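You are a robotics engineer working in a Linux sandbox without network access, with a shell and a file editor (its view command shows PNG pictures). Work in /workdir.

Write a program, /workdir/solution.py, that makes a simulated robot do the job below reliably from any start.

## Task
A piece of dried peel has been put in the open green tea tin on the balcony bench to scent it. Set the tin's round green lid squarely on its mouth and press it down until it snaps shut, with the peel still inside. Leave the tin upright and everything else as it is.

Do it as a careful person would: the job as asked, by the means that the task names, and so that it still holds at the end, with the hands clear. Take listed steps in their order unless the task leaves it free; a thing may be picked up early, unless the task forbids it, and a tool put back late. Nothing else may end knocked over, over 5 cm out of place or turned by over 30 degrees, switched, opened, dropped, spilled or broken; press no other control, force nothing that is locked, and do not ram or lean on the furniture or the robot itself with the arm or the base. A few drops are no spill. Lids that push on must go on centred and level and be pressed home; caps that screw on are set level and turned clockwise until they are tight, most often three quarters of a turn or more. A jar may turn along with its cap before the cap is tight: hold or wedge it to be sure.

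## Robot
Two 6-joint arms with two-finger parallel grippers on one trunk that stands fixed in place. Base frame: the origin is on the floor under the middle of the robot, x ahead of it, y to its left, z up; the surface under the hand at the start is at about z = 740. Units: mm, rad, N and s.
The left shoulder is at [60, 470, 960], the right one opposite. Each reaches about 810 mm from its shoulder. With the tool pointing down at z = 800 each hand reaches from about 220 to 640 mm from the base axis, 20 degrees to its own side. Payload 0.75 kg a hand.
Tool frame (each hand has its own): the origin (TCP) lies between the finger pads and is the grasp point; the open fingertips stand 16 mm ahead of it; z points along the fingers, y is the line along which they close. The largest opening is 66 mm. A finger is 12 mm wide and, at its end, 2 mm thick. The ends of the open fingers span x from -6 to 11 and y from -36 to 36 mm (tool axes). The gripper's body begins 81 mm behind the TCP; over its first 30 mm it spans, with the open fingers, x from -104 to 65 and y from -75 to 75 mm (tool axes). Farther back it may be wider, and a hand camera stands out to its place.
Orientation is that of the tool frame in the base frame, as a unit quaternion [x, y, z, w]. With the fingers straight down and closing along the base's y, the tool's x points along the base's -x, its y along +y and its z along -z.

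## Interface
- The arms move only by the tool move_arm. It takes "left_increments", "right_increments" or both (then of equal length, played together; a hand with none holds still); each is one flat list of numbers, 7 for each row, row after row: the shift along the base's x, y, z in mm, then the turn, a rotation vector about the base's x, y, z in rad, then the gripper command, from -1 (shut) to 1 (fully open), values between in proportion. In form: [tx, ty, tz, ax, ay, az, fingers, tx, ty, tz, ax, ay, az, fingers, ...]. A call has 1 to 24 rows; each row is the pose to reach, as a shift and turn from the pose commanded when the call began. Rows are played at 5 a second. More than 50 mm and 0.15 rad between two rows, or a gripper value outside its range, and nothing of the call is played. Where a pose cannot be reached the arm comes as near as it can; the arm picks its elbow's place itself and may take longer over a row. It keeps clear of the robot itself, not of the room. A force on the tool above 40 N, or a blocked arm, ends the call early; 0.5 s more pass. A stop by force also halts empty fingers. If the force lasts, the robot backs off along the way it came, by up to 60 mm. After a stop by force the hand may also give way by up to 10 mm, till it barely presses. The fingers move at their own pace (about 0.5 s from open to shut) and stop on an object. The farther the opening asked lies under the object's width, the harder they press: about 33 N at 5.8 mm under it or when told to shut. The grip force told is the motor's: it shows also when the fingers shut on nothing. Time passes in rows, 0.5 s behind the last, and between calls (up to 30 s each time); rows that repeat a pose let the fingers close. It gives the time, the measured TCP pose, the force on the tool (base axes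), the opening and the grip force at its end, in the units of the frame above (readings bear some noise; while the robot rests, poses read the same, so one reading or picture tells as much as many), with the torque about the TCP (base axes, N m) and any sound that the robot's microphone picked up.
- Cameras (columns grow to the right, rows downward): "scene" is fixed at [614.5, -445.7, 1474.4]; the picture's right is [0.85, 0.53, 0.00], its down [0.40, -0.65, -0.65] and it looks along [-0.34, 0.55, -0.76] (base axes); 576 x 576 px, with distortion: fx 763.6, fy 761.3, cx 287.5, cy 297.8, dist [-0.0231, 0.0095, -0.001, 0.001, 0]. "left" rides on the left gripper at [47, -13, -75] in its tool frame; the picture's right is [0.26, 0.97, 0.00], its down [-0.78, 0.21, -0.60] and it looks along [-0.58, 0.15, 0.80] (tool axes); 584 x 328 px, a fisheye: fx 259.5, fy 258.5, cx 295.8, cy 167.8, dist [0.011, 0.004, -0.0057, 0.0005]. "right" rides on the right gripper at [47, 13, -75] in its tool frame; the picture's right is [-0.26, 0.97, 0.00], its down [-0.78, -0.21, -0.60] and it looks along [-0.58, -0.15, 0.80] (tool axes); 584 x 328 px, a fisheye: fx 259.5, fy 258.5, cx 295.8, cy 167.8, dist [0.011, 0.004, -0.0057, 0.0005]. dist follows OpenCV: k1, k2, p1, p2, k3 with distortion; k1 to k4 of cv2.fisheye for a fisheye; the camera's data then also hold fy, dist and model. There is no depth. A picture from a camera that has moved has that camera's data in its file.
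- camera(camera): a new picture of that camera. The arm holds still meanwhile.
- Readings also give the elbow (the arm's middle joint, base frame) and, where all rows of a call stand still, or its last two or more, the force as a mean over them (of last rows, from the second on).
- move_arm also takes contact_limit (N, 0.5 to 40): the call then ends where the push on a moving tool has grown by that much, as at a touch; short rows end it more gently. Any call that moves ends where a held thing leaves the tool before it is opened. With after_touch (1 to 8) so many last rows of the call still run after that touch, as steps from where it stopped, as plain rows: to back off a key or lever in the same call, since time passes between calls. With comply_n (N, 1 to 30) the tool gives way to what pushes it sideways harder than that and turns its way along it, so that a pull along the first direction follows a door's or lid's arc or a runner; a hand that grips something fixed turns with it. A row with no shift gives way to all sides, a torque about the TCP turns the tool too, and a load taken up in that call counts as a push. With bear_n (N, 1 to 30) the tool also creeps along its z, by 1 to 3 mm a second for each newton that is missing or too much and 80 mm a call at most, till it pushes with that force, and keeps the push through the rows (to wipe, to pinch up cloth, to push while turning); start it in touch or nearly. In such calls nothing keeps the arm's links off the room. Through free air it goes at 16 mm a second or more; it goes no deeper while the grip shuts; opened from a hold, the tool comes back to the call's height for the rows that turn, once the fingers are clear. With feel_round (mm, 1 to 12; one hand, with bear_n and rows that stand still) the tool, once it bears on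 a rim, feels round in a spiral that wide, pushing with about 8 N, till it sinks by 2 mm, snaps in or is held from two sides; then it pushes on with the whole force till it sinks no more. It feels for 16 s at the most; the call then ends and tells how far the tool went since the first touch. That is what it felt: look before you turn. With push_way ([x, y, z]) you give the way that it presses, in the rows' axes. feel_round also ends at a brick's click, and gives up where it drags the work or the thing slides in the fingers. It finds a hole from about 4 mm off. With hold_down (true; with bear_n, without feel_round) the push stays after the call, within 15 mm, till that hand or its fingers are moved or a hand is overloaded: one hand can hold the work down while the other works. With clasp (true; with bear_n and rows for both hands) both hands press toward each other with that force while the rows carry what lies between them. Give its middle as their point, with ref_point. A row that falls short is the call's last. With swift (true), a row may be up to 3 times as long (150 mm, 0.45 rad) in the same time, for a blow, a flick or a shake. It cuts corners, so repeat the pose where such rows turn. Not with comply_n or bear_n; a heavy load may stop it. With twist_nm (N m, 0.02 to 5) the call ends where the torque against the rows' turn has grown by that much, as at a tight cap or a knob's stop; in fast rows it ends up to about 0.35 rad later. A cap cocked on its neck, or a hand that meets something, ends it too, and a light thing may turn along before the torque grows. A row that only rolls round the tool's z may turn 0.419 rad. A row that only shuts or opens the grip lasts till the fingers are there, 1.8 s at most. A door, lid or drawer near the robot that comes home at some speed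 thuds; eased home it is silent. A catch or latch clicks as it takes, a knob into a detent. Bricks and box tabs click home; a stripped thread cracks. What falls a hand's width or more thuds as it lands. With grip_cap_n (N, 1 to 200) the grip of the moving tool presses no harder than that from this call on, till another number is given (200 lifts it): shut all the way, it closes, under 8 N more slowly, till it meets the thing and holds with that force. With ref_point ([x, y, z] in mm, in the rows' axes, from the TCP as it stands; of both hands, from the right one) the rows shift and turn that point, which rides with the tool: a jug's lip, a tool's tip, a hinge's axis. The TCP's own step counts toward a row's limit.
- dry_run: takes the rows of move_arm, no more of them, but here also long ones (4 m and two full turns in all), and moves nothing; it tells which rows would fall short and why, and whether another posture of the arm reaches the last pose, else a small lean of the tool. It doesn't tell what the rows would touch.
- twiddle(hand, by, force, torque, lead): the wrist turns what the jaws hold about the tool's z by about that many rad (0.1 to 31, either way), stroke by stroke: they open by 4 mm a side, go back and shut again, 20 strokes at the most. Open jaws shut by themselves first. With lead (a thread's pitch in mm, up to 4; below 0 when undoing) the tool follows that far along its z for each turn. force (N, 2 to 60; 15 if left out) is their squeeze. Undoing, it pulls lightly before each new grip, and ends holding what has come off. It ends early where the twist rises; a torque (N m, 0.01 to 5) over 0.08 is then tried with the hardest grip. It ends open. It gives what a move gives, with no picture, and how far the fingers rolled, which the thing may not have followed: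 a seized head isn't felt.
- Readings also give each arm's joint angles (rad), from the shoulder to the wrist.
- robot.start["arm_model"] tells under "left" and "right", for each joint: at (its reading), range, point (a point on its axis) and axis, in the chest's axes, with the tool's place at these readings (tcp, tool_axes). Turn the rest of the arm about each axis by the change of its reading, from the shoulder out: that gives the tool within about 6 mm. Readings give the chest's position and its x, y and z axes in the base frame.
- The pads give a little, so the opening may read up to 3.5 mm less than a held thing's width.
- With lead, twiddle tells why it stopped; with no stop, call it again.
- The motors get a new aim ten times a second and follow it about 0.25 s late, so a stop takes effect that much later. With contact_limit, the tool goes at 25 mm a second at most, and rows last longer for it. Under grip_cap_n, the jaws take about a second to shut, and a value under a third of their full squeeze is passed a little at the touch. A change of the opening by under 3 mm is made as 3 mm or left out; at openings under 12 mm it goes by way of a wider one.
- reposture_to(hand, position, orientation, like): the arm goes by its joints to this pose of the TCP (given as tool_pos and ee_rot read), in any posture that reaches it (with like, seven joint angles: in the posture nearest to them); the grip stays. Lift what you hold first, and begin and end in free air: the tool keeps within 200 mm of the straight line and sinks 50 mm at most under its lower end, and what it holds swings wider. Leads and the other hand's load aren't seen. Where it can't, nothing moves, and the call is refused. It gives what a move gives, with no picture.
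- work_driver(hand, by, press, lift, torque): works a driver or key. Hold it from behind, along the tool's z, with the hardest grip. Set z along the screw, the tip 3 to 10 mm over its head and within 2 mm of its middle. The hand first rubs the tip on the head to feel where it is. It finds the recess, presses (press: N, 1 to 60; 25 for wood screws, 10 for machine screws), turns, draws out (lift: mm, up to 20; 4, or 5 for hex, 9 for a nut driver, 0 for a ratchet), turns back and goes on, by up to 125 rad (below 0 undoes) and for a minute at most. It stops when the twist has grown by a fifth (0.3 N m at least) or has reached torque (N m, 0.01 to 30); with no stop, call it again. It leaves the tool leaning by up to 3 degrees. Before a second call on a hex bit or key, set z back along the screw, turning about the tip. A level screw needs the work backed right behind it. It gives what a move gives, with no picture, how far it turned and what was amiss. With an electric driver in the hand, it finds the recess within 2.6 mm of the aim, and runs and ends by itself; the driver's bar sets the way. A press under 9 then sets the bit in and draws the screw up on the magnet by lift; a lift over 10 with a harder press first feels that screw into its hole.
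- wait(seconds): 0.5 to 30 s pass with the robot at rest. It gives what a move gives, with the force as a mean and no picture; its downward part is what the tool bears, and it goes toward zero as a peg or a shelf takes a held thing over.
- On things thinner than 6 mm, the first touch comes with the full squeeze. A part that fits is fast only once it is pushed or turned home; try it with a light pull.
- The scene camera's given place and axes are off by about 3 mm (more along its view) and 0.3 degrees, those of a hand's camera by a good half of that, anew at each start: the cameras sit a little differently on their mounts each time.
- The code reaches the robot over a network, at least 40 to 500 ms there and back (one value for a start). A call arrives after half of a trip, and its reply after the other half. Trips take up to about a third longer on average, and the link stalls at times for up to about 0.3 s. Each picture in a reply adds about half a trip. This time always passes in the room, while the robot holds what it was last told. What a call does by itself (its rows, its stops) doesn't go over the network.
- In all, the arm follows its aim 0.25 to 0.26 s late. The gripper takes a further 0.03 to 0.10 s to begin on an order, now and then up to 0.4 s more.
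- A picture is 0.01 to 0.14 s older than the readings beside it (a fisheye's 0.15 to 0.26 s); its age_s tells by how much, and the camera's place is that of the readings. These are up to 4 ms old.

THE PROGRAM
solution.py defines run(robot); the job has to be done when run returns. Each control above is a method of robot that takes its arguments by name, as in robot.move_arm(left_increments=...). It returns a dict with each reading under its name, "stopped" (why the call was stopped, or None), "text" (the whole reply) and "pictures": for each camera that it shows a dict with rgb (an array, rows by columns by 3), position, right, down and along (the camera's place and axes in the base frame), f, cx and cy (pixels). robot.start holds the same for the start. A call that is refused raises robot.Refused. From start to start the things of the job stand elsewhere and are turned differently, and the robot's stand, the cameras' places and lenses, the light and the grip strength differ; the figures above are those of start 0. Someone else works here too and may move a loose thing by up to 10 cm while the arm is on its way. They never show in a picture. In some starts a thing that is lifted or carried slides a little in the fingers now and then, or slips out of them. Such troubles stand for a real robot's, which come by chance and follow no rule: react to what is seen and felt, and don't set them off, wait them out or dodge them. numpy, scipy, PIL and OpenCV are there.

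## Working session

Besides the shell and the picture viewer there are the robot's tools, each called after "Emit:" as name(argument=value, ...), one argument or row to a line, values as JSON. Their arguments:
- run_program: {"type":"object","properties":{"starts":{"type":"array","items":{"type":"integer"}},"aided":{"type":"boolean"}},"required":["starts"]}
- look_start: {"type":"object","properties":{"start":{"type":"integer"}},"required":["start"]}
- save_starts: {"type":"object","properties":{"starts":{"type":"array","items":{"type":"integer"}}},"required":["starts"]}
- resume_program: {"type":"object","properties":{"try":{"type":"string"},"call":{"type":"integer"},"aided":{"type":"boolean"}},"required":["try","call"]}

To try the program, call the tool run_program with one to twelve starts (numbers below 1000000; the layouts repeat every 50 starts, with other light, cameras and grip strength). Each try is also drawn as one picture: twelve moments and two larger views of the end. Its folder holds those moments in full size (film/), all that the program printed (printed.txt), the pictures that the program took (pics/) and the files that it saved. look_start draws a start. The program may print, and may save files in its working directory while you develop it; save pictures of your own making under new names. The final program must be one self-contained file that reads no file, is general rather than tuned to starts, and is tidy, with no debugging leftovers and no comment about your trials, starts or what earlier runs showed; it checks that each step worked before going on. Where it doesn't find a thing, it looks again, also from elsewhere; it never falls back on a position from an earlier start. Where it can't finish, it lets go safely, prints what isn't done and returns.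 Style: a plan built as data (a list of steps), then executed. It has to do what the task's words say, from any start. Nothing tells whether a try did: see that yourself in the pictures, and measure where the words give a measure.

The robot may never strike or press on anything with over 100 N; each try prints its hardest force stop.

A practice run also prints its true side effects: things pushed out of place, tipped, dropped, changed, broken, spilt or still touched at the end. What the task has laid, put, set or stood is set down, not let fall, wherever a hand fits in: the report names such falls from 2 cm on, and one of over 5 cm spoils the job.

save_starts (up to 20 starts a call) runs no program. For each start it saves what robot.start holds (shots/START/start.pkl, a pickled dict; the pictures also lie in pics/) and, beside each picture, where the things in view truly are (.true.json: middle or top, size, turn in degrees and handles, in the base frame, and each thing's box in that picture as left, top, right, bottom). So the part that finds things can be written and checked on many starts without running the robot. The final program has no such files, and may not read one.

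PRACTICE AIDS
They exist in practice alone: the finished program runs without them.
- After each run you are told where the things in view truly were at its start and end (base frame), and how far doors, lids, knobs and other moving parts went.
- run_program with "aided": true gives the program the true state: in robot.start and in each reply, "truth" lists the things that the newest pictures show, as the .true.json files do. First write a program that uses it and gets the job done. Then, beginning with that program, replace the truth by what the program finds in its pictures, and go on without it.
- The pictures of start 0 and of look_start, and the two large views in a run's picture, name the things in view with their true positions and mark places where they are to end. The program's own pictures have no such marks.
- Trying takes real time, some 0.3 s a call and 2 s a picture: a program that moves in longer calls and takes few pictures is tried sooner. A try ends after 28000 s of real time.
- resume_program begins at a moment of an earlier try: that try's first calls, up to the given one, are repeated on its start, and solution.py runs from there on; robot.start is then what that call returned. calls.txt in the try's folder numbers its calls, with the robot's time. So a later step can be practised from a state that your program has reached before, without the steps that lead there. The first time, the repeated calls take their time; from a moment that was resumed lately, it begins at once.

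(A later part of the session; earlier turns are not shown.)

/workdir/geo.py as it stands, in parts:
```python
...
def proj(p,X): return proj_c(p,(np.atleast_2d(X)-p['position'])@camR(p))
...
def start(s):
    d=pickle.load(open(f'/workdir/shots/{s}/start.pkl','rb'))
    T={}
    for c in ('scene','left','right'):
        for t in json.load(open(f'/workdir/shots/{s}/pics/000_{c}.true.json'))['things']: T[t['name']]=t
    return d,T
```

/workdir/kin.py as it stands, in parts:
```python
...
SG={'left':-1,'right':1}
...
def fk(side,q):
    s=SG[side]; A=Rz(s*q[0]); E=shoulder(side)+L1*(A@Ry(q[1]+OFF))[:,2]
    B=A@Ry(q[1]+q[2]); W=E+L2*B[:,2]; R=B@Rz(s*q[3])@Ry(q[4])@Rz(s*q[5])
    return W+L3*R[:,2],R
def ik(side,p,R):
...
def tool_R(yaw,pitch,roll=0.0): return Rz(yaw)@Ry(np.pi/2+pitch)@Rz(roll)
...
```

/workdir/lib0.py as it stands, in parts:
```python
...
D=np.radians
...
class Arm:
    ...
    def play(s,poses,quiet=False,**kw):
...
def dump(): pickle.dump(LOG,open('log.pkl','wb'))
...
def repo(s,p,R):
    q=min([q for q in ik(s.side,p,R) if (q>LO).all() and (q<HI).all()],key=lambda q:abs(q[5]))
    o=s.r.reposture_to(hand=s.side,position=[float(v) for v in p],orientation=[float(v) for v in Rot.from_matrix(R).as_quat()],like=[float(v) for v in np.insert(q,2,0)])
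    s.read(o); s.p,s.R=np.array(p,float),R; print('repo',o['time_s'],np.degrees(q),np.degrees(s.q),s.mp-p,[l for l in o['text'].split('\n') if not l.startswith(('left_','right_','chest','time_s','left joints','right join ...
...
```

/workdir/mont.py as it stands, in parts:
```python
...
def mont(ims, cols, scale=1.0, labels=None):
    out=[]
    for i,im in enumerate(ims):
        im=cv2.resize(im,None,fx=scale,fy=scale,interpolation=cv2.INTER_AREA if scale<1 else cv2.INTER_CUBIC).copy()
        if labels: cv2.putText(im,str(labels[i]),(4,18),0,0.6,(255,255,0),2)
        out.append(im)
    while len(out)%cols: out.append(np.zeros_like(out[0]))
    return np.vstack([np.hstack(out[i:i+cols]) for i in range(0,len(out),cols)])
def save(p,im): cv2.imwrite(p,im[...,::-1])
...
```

View /workdir/v/a.png

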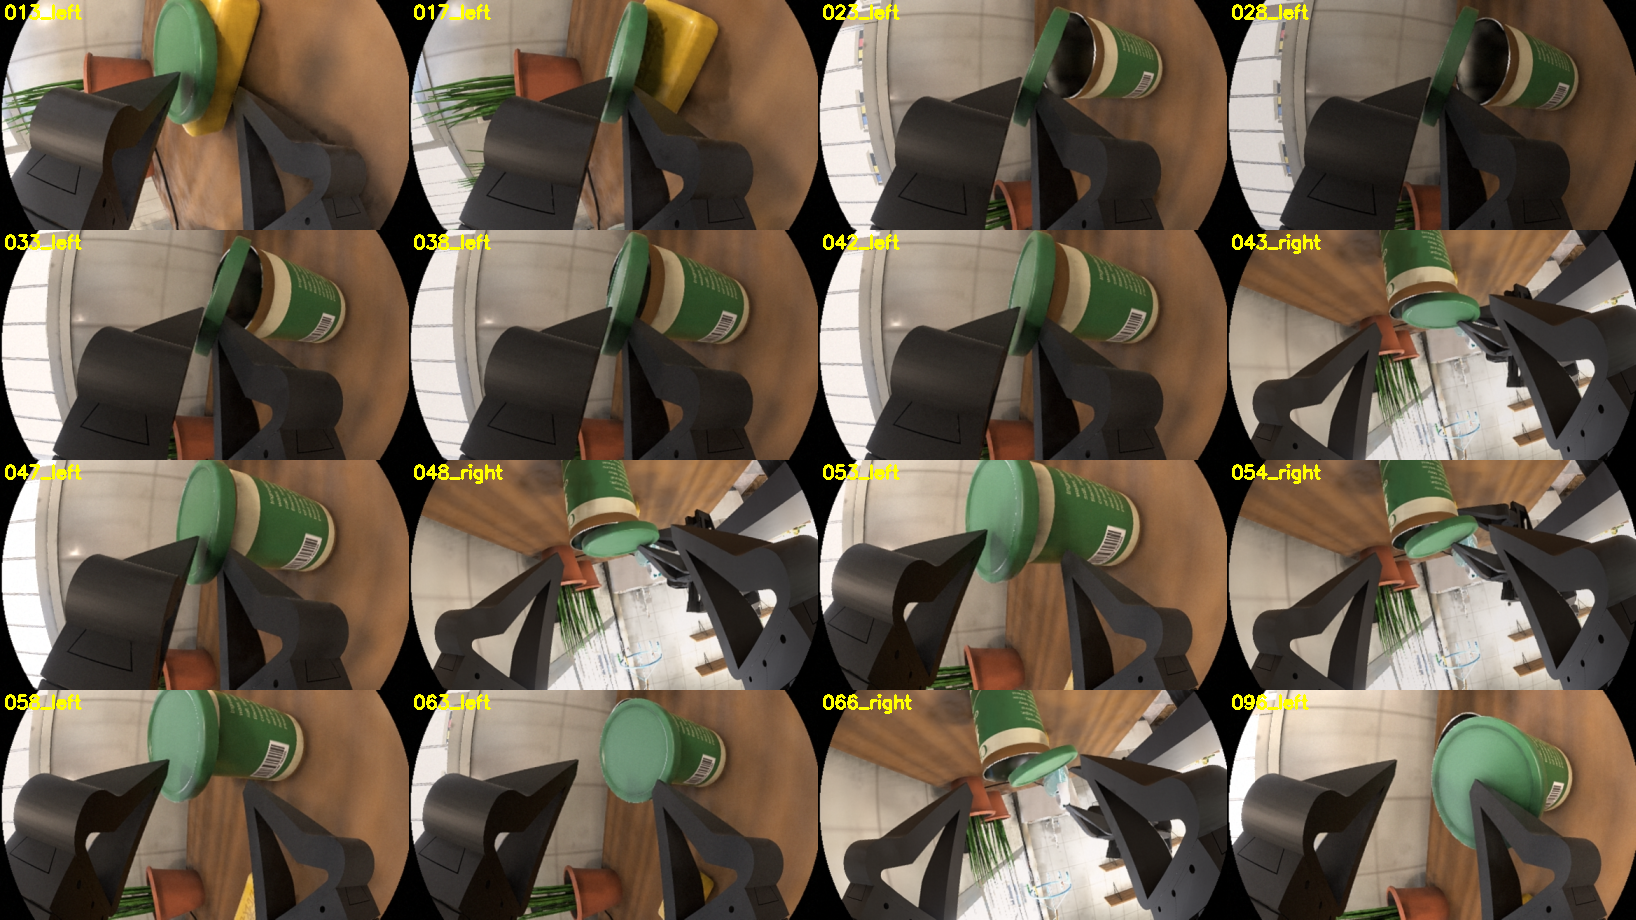

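```bash
cd /workdir; cat > e5.py <<'E'
EXP='b3'
def run(robot):
    rng=np.random.default_rng(0); out=[]
    for side in ('left','right'):
        A=Arm(robot,side); sg=SG[side]; home=(A.mp.copy(),A.mR.copy())
        y=-sg
        for p,R in (([420,y*170,980],tool_R(sg*D(10),D(20),sg*D(90))),([520,y*20,1000],tool_R(sg*D(40),D(10),sg*D(90))),([500,y*100,990],tool_R(sg*D(40),D(70),0)),([400,y*250,980],tool_R(sg*D(30),D(85),0))):
            p=np.array(p,float); A.repo(p,R)
            q0=min(ik(side,p,R),key=lambda q:np.abs(q-A.q).sum()); amp=np.array([.004,.01,.006,.01,.008,.01])
            for k in (3,4,5,4,3,2,1,0,-1,-2,-3,-1,1,3,3.5,4,-3):
                q=q0+k*amp*np.array([1,-1,1,1,1,1]); qa=min(ik(side,A.p,A.R),key=lambda q:np.abs(q-A.q).sum())
                A.play([(*fk(side,qa+(q-qa)*t),1) for t in (.5,1,1)]); out.append((side,q,A.q.copy(),A.F.copy(),np.array(A.o[side+'_moment'])))
        A.repo(np.array([330,y*260,1080.]),tool_R(0,D(90),0))
    pickle.dump(out,open('sid.pkl','wb'))
E
cat kin.py lib0.py e5.py > solution.py
```

```text
(no output)
```

Emit:
run_program(
  starts=[0,1,3],
  aided=true,
)

```text
start 0: the program ran to its end; ended at 192 s after 146 calls; force stops 0; side effects: none; picture: runs/014_start0/film.png
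truly, at the start (base frame, mm): green tea tin middle [480.0, -133.0, 803.0], turned 90.0 degrees; lid middle [460.0, 80.0, 777.0], turned 90.0 degrees; laundry soap middle [460.0, 80.0, 756.0], turned 90.0 degrees; clothes peg middle [300.0, -413.0, 745.0], turned 120.0 degrees; clothes peg middle [529.0, -387.0, 749.0], turned 89.0 degrees; iron heat dial middle [380.0, 395.0, 819.0], turned to 0.0 degrees (shut 0.0, open 270.0); clothes peg middle [554.0, -373.0, 749.0], turned 89.0 degrees; mill water cup middle [410.0, -520.0, 783.0], turned 90.0 degrees; clothes peg middle [579.0, -378.0, 749.0], turned 90.0 degrees; soaked bean cup middle [300.0, -540.0, 783.0], turned 90.0 degrees; iron middle [380.0, 380.0, 816.0], turned 90.0 degrees; clothes peg middle [554.0, -444.0, 749.0], turned 91.0 degrees; clothes peg middle [605.0, -380.0, 749.0], turned 91.0 degrees
truly, at the end (base frame, mm): green tea tin middle [480.0, -133.0, 803.0], turned 90.0 degrees; iron heat dial middle [380.0, 395.0, 819.0], turned to 0.0 degrees (shut 0.0, open 270.0); iron middle [380.0, 380.0, 816.0], turned 90.0 degrees; clothes peg middle [300.0, -413.0, 745.0], turned 120.0 degrees; lid middle [460.0, 80.0, 777.0], turned 90.0 degrees; laundry soap middle [460.0, 80.0, 756.0], turned 90.0 degrees; mill water cup middle [410.0, -520.0, 783.0], turned 90.0 degrees; clothes peg middle [554.0, -373.0, 749.0], turned 89.0 degrees; soaked bean cup middle [300.0, -540.0, 783.0], turned 90.0 degrees; clothes peg middle [579.0, -378.0, 749.0], turned 90.0 degrees; clothes peg middle [554.0, -444.0, 749.0], turned 91.0 degrees; iron cord middle [609.0, 391.0, 772.0]; clothes peg middle [605.0, -380.0, 749.0], turned 91.0 degrees; spring onion pot middle [680.0, 220.0, 919.0], turned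 90.0 degrees; clothes peg middle [580.0, -445.0, 749.0], turned 92.0 degrees; clothes peg middle [630.0, -374.0, 749.0], turned 90.0 degrees
truly, parts that move: iron heat dial turns from 0 (shut) to 270 (open) degrees: 0 at the start, 0 to 0 on the way, 0 at the end
repo 3.6 [ 56.81   7.24 124.98  75.36 -45.08  40.31] [ 56.78   9.4  124.9   75.   -44.58  40.79] [ -0.5  -2.  -16.4] []
repo 26.6 [ 46.29  28.17  94.38  15.85 -23.28  76.48] [ 46.52  28.48  95.    16.62 -23.32  76.09] [-2.8  1.3 -9.3] []
repo 50.5 [40.07 31.17 60.29 -0.03 68.54  0.07] [40.22 31.68 60.91  0.17 68.41  0.17] [-2.9 -0.6 -8.3] []
repo 73.2 [33.04  7.   96.72 -0.28 71.28  3.11] [33.17  9.28 96.37 -0.29 70.99  2.92] [  1.6  -2.1 -14.5] []
repo 95.7 [37.87 -3.32 90.05 -0.   93.26 37.87] [37.59 -1.2  90.7   0.   92.88 37.3 ] [  3.5  -0.4 -15.3] []
repo 99.3 [ 56.81   7.24 124.98  75.36 -45.08  40.31] [ 56.61   7.62 124.79  74.89 -44.81  40.68] [ 0.8  0.2 -1.4] []
repo 122.5 [ 46.29  28.17  94.38  15.85 -23.28  76.48] [ 46.52  28.59  95.11  16.21 -23.32  76.38] [ -3.2  -1.  -10.1] []
repo 146.4 [40.07 31.17 60.29 -0.03 68.54  0.07] [40.11 31.63 61.02  0.17 68.53  0.  ] [-2.8 -0.5 -8.7] []
repo 169.1 [33.04  7.   96.72 -0.28 71.28  3.11] [33.17  9.11 96.72 -0.29 70.82  2.92] [  1.2   2.1 -14.2] []
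repo 191.5 [37.87 -3.32 90.05 -0.   93.26 37.87] [37.7  -1.38 90.93 -0.11 92.82 37.59] [  2.4   0.2 -15.9] []

start 1: the program ran to its end; ended at 197 s after 146 calls; force stops 0; side effects: none; picture: runs/014_start1/film.png
truly, at the start (base frame, mm): green tea tin middle [480.0, -35.0, 803.0], turned 90.0 degrees; dried peel middle [480.0, -35.0, 749.0], turned 90.0 degrees; lid middle [460.0, 80.0, 777.0], turned 90.0 degrees; clothes peg middle [300.0, -315.0, 745.0], turned 120.0 degrees; laundry soap middle [460.0, 80.0, 756.0], turned 90.0 degrees; clothes peg middle [554.0, -275.0, 749.0], turned 89.0 degrees; clothes peg middle [579.0, -280.0, 749.0], turned 90.0 degrees; clothes peg middle [554.0, -346.0, 749.0], turned 91.0 degrees; clothes peg middle [605.0, -282.0, 749.0], turned 91.0 degrees; clothes peg middle [580.0, -347.0, 749.0], turned 92.0 degrees; clothes peg middle [630.0, -276.0, 749.0], turned 90.0 degrees; peg basket middle [600.0, -345.0, 765.0], turned 90.0 degrees; iron heat dial middle [380.0, 395.0, 819.0], turned to 0.0 degrees (shut 0.0, open 270.0); clothes peg middle [605.0, -354.0, 749.0], turned 88.0 degrees; clothes peg middle [631.0, -347.0, 749.0], turned 92.0 degrees; iron middle [380.0, 380.0, 816.0], turned 90.0 degrees
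truly, at the end (base frame, mm): green tea tin middle [480.0, -35.0, 803.0], turned 90.0 degrees; iron heat dial middle [380.0, 395.0, 819.0], turned to 0.0 degrees (shut 0.0, open 270.0); clothes peg middle [300.0, -315.0, 745.0], turned 120.0 degrees; iron middle [380.0, 380.0, 816.0], turned 90.0 degrees; lid middle [460.0, 80.0, 777.0], turned 90.0 degrees; clothes peg middle [554.0, -275.0, 749.0], turned 89.0 degrees; laundry soap middle [460.0, 80.0, 756.0], turned 90.0 degrees; clothes peg middle [554.0, -346.0, 749.0], turned 91.0 degrees; mill water cup middle [410.0, -520.0, 783.0], turned 90.0 degrees; clothes peg middle [579.0, -280.0, 749.0], turned 90.0 degrees; soaked bean cup middle [300.0, -540.0, 783.0], turned 90.0 degrees; clothes peg middle [580.0, -347.0, 749.0], turned 92.0 degrees; dried peel middle [480.0, -35.0, 749.0], turned 90.0 degrees; clothes peg middle [554.0, -417.0, 749.0], turned 89.0 degrees; clothes peg middle [605.0, -282.0, 749.0], turned 91.0 degrees; peg basket middle [600.0, -345.0, 765.0], turned 90.0 degrees
truly, parts that move: iron heat dial turns from 0 (shut) to 270 (open) degrees: 0 at the start, 0 to 0 on the way, 0 at the end
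repo 3.5 [ 56.81   7.24 124.98  75.36 -45.08  40.31] [ 56.61   9.22 124.68  75.57 -44.52  40.39] [  0.6  -1.  -15. ] []
repo 27.3 [ 46.29  28.17  94.38  15.85 -23.28  76.48] [ 46.52  28.48  95.28  16.62 -23.32  76.2 ] [ -3.8   1.6 -10.4] []
repo 51.8 [40.07 31.17 60.29 -0.03 68.54  0.07] [40.22 31.68 61.48  0.11 68.01  0.29] [ -3.    0.4 -11.7] []
repo 75.1 [33.04  7.   96.72 -0.28 71.28  3.11] [33.17  9.22 96.31 -0.29 71.22  2.92] [  1.5  -2.1 -13.1] []
repo 98.2 [37.87 -3.32 90.05 -0.   93.26 37.87] [37.59 -1.49 90.93  0.   92.82 37.41] [  2.4   0.4 -15.4] []
repo 101.6 [ 56.81   7.24 124.98  75.36 -45.08  40.31] [ 56.49   9.28 124.79  75.   -44.4   40.68] [  1.2   0.6 -16.4] []
repo 125.7 [ 46.29  28.17  94.38  15.85 -23.28  76.48] [ 46.52  28.48  95.11  16.5  -23.32  75.92] [-3.7 -1.  -9.2] []
repo 150.4 [40.07 31.17 60.29 -0.03 68.54  0.07] [40.22 31.68 60.91  0.17 68.41  0.57] [-3.   0.6 -8.6] []
repo 173.8 [33.04  7.   96.72 -0.28 71.28  3.11] [33.17  9.4  96.49 -0.4  70.82  2.92] [  1.8   2.1 -15.3] []
repo 197.1 [37.87 -3.32 90.05 -0.   93.26 37.87] [37.59 -1.32 90.93  0.   92.7  37.47] [  3.    0.3 -16. ] []

start 3: the program ran to its end; ended at 199 s after 146 calls; force stops 0; side effects: none; picture: runs/014_start3/film.png
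truly, at the start (base frame, mm): green tea tin middle [530.0, -208.0, 803.0], turned 90.0 degrees; clothes peg middle [350.0, -488.0, 745.0], turned 120.0 degrees; mill water cup middle [460.0, -570.0, 783.0], turned 90.0 degrees; clothes peg middle [579.0, -462.0, 749.0], turned 89.0 degrees; soaked bean cup middle [350.0, -590.0, 783.0], turned 90.0 degrees; clothes peg middle [604.0, -448.0, 749.0], turned 89.0 degrees; dried peel middle [530.0, -208.0, 749.0], turned 90.0 degrees; lid middle [510.0, 30.0, 777.0], turned 90.0 degrees; clothes peg middle [629.0, -453.0, 749.0], turned 90.0 degrees; clothes peg middle [604.0, -519.0, 749.0], turned 91.0 degrees; laundry soap middle [510.0, 30.0, 756.0], turned 90.0 degrees; clothes peg middle [655.0, -455.0, 749.0], turned 91.0 degrees; clothes peg middle [629.0, -521.0, 749.0], turned 92.0 degrees; peg basket middle [650.0, -518.0, 765.0], turned 90.0 degrees; clothes peg middle [680.0, -449.0, 749.0], turned 90.0 degrees; clothes peg middle [655.0, -527.0, 749.0], turned 88.0 degrees
truly, at the end (base frame, mm): green tea tin middle [530.0, -208.0, 803.0], turned 90.0 degrees; iron middle [430.0, 330.0, 816.0], turned 90.0 degrees; dried peel middle [530.0, -208.0, 749.0], turned 90.0 degrees; clothes peg middle [350.0, -488.0, 745.0], turned 120.0 degrees; lid middle [510.0, 30.0, 777.0], turned 90.0 degrees; laundry soap middle [510.0, 30.0, 756.0], turned 90.0 degrees; soaked bean cup middle [350.0, -590.0, 783.0], turned 90.0 degrees; mill water cup middle [460.0, -570.0, 783.0], turned 90.0 degrees
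repo 3.6 [ 56.81   7.24 124.98  75.36 -45.08  40.31] [ 56.89   9.28 124.68  75.29 -44.52  40.62] [ -0.8  -3.2 -15. ] []
repo 27.8 [ 46.29  28.17  94.38  15.85 -23.28  76.48] [ 46.52  28.59  95.11  16.27 -23.61  76.32] [-3.3  0.8 -9.6] []
repo 52.5 [40.07 31.17 60.29 -0.03 68.54  0.07] [40.11 31.8  61.08  0.29 68.41  0.11] [-2.7  0.2 -9.9] []
repo 76.2 [33.04  7.   96.72 -0.28 71.28  3.11] [33.29  9.28 96.31 -0.52 71.1   3.09] [  1.9  -2.3 -13.6] []
repo 99.5 [37.87 -3.32 90.05 -0.   93.26 37.87] [37.7  -1.38 90.81 -0.17 92.82 37.7 ] [  2.8   0.  -15.3] []
repo 103.0 [ 56.81   7.24 124.98  75.36 -45.08  40.31] [ 56.61   7.39 124.68  75.4  -44.52  40.28] [ 1.1  0.4 -0.6] []
repo 127.2 [ 46.29  28.17  94.38  15.85 -23.28  76.48] [ 46.52  28.48  95.28  16.1  -23.49  76.72] [-3.2 -1.6 -9.6] []
repo 152.0 [40.07 31.17 60.29 -0.03 68.54  0.07] [40.22 31.68 60.79  0.11 68.58  0.11] [-3.1  0.4 -8.3] []
repo 175.7 [33.04  7.   96.72 -0.28 71.28  3.11] [33.17  9.51 96.31 -0.4  71.22  2.81] [  1.6   2.4 -14.5] []
repo 199.1 [37.87 -3.32 90.05 -0.   93.26 37.87] [37.59 -1.32 90.93  0.11 92.82 37.18] [  2.6   0.2 -16.5] []
```

```bash
cd /workdir; python - <<'E'
import pickle,numpy as np
from kin import *
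np.set_printoptions(precision=1,suppress=True,linewidth=200)
S={s:pickle.load(open(f'runs/014_start{s}/sid.pkl','rb')) for s in (0,1,3)}
for b in (1,3):
  print()
  for i in range(17*b,17*b+17):
    side,q,qm,F,M=S[0][i]; print((q-qm)*1e3,(qm-S[0][i-1][2])*1e3,F,M*10)
for b in range(8):
  for s in S:
    E=np.array([(e[1]-e[2])*1e3 for e in S[s][17*b:17*b+17]]); up=E[[13,14,15]].mean(0); dn=E[[9,10,16]].mean(0)
    print(b,s,'sag',(up+dn)/2,'fr',(up-dn)/2)
E
```

```text
[  3.  -37.4   3.2   8.6  -0.3  -3.2] [-164.  338. -514. -987.  423.  684.] [ 7.5 -7.3 -3.8] [-2.2 -3.5  1. ]
[  2.  -45.4   4.2   0.6  -0.3   2.8] [ 5. -2.  5. 18.  8.  4.] [ 10.1 -10.   -6.8] [-2.1 -3.7  0.6]
[  2.  -48.4   5.2  -5.4   0.7   7.8] [ 4. -7.  5. 16.  7.  5.] [ 11.5 -11.6  -7.5] [-2.3 -4.   0.4]
[ -0.  -38.4  -0.8  14.6  -7.3 -13.2] [ -2.   0.   0. -30.   0.  11.] [ 10.5 -11.8  -2.5] [ 1.6  3.6 -0.7]
[ -0.  -28.4  -6.8   8.6  -8.3  -7.2] [ -4.   0.   0.  -4.  -7. -16.] [-0.5 -0.5 -1.1] [ 2.2  3.9 -0.7]
[  1.  -18.4 -10.8   1.6  -6.3  -5.2] [ -5.   0.  -2.  -3. -10. -12.] [-6.3  6.4  0.8] [ 3.   3.4 -1.5]
[ -3.   -8.4 -11.8  -4.4  -7.3  -2.2] [  0.   0.  -5.  -4.  -7. -13.] [-10.3   8.9   3.3] [ 2.   4.5 -0.3]
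[ -2.   -7.4 -12.8  -2.4  -6.3  -2.2] [ -5.   9.  -5. -12.  -9. -10.] [-10.4   9.9   3.2] [-0.7  1.2  0.3]
[ -2.   -8.4 -11.8   4.6  -6.3  -7.2] [ -4.  11.  -7. -17.  -8.  -5.] [-10.    8.3   3.7] [ 2.4  4.2 -0.7]
[ -1.   -8.4 -12.8  13.6  -1.3 -18.2] [ -5.  10.  -5. -19. -13.   1.] [-10.6   9.4   3. ] [ 2.5  4.3 -0.3]
[-2.  -7.4 -9.8  7.6 -9.3 -7.2] [ -3.   9.  -9.  -4.   0. -21.] [-9.5  9.1  3.5] [ 1.9  3.1 -0.1]
[  3.  -27.4   2.2   6.6   4.7  -3.2] [ 3.  0.  0. 21.  2. 16.] [ 5.6 -6.  -1.8] [-3.  -2.9  1.4]
[  4.  -47.4   0.2  10.6   2.7  -8.2] [ 7.  0. 14. 16. 18. 25.] [ 10.2 -10.4  -7.4] [-2.  -4.2  0.1]
[  5.  -49.4   5.2   2.6  -5.3   1.8] [  7. -18.   7.  28.  24.  10.] [ 12.1 -12.2  -8. ] [-2.1 -4.4  0.5]
[  3.  -51.4   5.2   0.6  -3.3   1.8] [ 4. -3.  3.  7.  2.  5.] [ 12.8 -10.9  -6.9] [ 0.5 -0.2 -0.9]
[  2.  -49.4   1.2   0.6   0.7   0.8] [ 3. -7.  7.  5.  0.  6.] [ 11.5 -10.3  -7.2] [ 0.6 -1.1 -0.8]
[ -3.   -7.4  -7.8   2.6 -15.3 -13.2] [-23.  28. -33. -72. -40. -56.] [-10.4   9.8   3.3] [ 1.7  4.6 -0.2]

[  0.6 -38.7   3.    4.1   3.2   4.3] [-101. -450.  654.   44.   89.  108.] [13.4 -8.1 -0.9] [-1.3 -3.5 -0.7]
[  2.6 -34.7  -4.    0.1   7.2   5.3] [  2. -14.  13.  14.   4.   9.] [13.3 -8.7 -0.9] [-0.3 -2.9 -0.4]
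[  3.6 -39.7   1.    1.1   3.2   5.3] [ 3. -5.  1.  9. 12. 10.] [12.9 -7.4 -0.7] [-1.5 -4.1 -0.3]
[ -0.4 -29.7  -5.    0.1   0.2  -1.7] [ 0.  0.  0. -9. -5. -3.] [ 8.3 -5.7  0.3] [1.6 4.  0.6]
[ -3.4 -17.7 -10.    1.1  -5.8  -6.7] [ -1.  -2.  -1. -11.  -2.  -5.] [-6.   3.8 -3.1] [1.1 3.6 0.4]
[-1.4 -9.7 -7.  -5.9 -8.8 -0.7] [ -6.   2.  -9.  -3.  -5. -16.] [-10.4   5.7  -1.7] [1.7 4.3 0.6]
[-2.4 -4.7 -9.  -4.9 -7.8  1.3] [ -3.   5.  -4. -11.  -9. -12.] [-11.3   5.9  -0.9] [1.4 4.2 1. ]
[-1.4 -4.7 -8.  -4.9 -3.8  2.3] [ -5.  10.  -7. -10. -12. -11.] [-9.2  4.9  0. ] [1.7 4.6 0.7]
[-1.4 -5.7 -7.  -0.9 -4.8  0.3] [ -4.  11.  -7. -14.  -7.  -8.] [-7.3  4.1  0.5] [ 1.7  4.3 -0.1]
[ -0.4  -5.7 -10.   -3.9  -0.8   1.3] [ -5.  10.  -3.  -7. -12. -11.] [-4.5  1.5  2.4] [1.8 3.9 0.5]
[ -2.4  -4.7 -11.   -4.9  -8.8  -1.7] [-2.  9. -5. -9.  0. -7.] [-12.1   6.1  -1.3] [1.5 3.7 0.9]
[  3.6 -24.7   1.    2.1  -0.8   2.3] [ 2.  0.  0. 13.  8. 16.] [ 3.4 -0.6 -1.6] [-1.6 -3.9 -0.6]
[  1.6 -35.7  -2.    5.1   6.2  -0.7] [10. -9. 15. 17.  9. 23.] [13.8 -8.4 -1.1] [-1.7 -4.  -0.5]
[  0.6 -38.7   1.    6.1   4.2   0.3] [  9. -17.   9.  19.  18.  19.] [12.  -7.2 -1.9] [-2.1 -4.1 -0.2]
[  0.6 -34.7  -1.    6.1   3.2  -1.7] [ 2. -9.  5.  5.  5.  7.] [ 8.  -4.8 -2.7] [-1.6 -4.2 -0.4]
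[ -0.4 -34.7  -2.    7.1   5.2   0.3] [ 3. -5.  4.  4.  2.  3.] [14.4 -9.   0. ] [-0.1 -2.3 -0.3]
[ -0.4  -4.7 -12.   -4.9  -2.8  -3.7] [-28.  40. -32. -58. -48. -66.] [-11.6   6.2  -1. ] [1.3 4.3 1. ]
0 0 sag [  1.1 -19.8  -5.6  -0.   -3.2  -3.7] fr [  3.  -15.5   5.5   2.3   4.2   2.3]
0 1 sag [  0.6 -19.9  -3.1  -3.4  -3.4  -2.2] fr [  2.5 -15.    8.7   2.3   4.    1.5]
0 3 sag [ -0.4 -20.3  -4.4   0.5  -3.1  -4.2] fr [  0.8 -16.3   8.    1.8   5.    1.8]
1 0 sag [  0.6 -28.9  -3.1   4.6  -5.7  -5.7] fr [  2.7 -21.2   7.   -3.3   3.    7.2]
1 1 sag [ -0.2 -27.7  -3.4   0.5  -5.3  -2.3] fr [  2.5 -20.    9.3  -2.2   5.    5.8]
1 3 sag [  1.5 -28.7  -3.8   5.6  -2.   -4.3] fr [  2.5 -19.3   8.   -5.3   5.7   6.5]
2 0 sag [ -0.3 -28.8  -4.5  -0.3  -2.3   0.8] fr [  1.3 -20.8   6.2   4.2   0.5   2.2]
2 1 sag [ -0.2 -29.1  -6.    0.6  -3.7   1. ] fr [  1.5 -18.2   4.3   4.3   4.8   1.7]
2 3 sag [ -0.2 -31.5  -1.5   0.9  -2.7   1.8] fr [  0.8 -19.8   7.2   5.    0.2   0.8]
3 0 sag [ -0.4 -20.6  -5.8   1.   -0.   -0.8] fr [  0.7 -15.5   5.2   5.5   4.2   0.5]
3 1 sag [  0.9 -20.1  -5.3  -0.7  -0.3   1.2] fr [  1.3 -15.3   8.    1.8   2.2   0.5]
3 3 sag [  0.8 -20.1  -6.   -0.7  -1.2   2.5] fr [  2.8 -16.    5.7   3.2   5.    3.5]
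4 0 sag [  1.5 -18.6  -4.7  -4.7  -5.7   0.6] fr [  2.3 -17.    6.    3.    4.7  -1. ]
4 1 sag [  0.5 -20.8  -5.2  -2.9  -3.2  -3.7] fr [  2.3 -16.5   7.2  -0.8   2.5   4.7]
4 3 sag [  1.3 -19.9  -4.1  -3.   -5.9  -1. ] fr [  1.5 -17.7   7.3   1.3   5.8   3. ]
5 0 sag [ -1.7 -28.6  -3.3  -4.5  -2.5   3.5] fr [  2.7 -21.5   8.2   1.5   5.2   2. ]
5 1 sag [ -0.2 -29.6  -3.1  -0.7  -6.   -0.8] fr [  2.5 -22.8   8.3  -0.7   5.    4.7]
5 3 sag [  0.5 -28.2  -5.3   6.6  -4.7  -7.5] fr [  2.2 -21.8   8.5   5.3   0.7  -4. ]
6 0 sag [  0.5 -29.8  -4.3  -0.1  -2.7   2.6] fr [  1.8 -20.2   7.7   2.    2.5   2.3]
6 1 sag [  0.5 -28.5  -6.3  -1.1  -2.3   2. ] fr [  2.2 -21.2   4.3   5.    3.5   3. ]
6 3 sag [  0.  -28.3  -8.3   0.2   0.2   2. ] fr [  3.  -20.    3.7   2.3   4.7   4. ]
7 0 sag [  0.6 -21.1  -4.   -1.4  -1.3   2.3] fr [  1.3 -16.    6.3   2.8   3.2   0.7]
7 1 sag [  0.3 -23.4  -1.8  -1.4  -5.3   2. ] fr [  1.  -17.    6.2   3.5   6.2   1. ]
7 3 sag [ -0.2 -19.7  -7.3  -0.5  -0.3   1.2] fr [  2.5 -18.    6.7   2.7   3.2   3.2]
```

```bash
cd /workdir
python - <<'E'
from geo import *; from mont import *
ch=[];ims=[]
for s in range(40):
    d,T=start(s); ch.append(np.r_[d['chest position'],np.array(d['chest axes'])[0,1:]*1e3,np.array(d['chest axes'])[1,2]*1e3])
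    if s<12:
        p=d['pictures']['left']; R=Rot.from_quat(d['left_ee_rot']).as_matrix(); t=np.array(d['left_tool_pos'])
        im=cv2.resize(p['rgb'],None,fx=3,fy=3,interpolation=cv2.INTER_CUBIC)
        P=np.array([[x,sg*y,z] for sg in (1,-1) for x,y,z in ((6,33,16.5),(-6,33,16.5),(6,35,16.5))])
        for u,v in proj(p,t+P@R.T): cv2.circle(im,(int(u*3+1),int(v*3+1)),2,(255,0,255),-1)
        ims.append(np.hstack([im[240:450,510:720],im[330:540,1020:1230]]))
        if s<3: print((np.array(p['position'])-t)@R,p['position'],p['right'],p['f'],p['cx'],p['cy'],list(p))
print(np.ptp(ch,axis=0),np.mean(ch,axis=0)); save('v/a.png',mont(ims,4))
E
```

```text
[ 47.554 -11.043 -75.63 ] [ 233.8   61.4 1130.1] [-0.255  0.967  0.01 ] 259.5 295.8 167.8 ['position', 'right', 'down', 'along', 'f', 'cx', 'cy', 'fy', 'dist', 'model', 'age_s', 'rgb']
[ 46.605 -13.193 -75.493] [ 290.8   94.8 1105.4] [-0.257  0.966  0.015] 259.5 295.8 167.8 ['position', 'right', 'down', 'along', 'f', 'cx', 'cy', 'fy', 'dist', 'model', 'age_s', 'rgb']
[ 47.631 -11.936 -75.838] [ 291.1   92.5 1088.9] [-0.255  0.967  0.013] 259.5 295.8 167.8 ['position', 'right', 'down', 'along', 'f', 'cx', 'cy', 'fy', 'dist', 'model', 'age_s', 'rgb']
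[0.4 0.4 0.6 0.4 0.  0. ] [  0.     -0.007 960.015   0.1     0.      0.   ]
```

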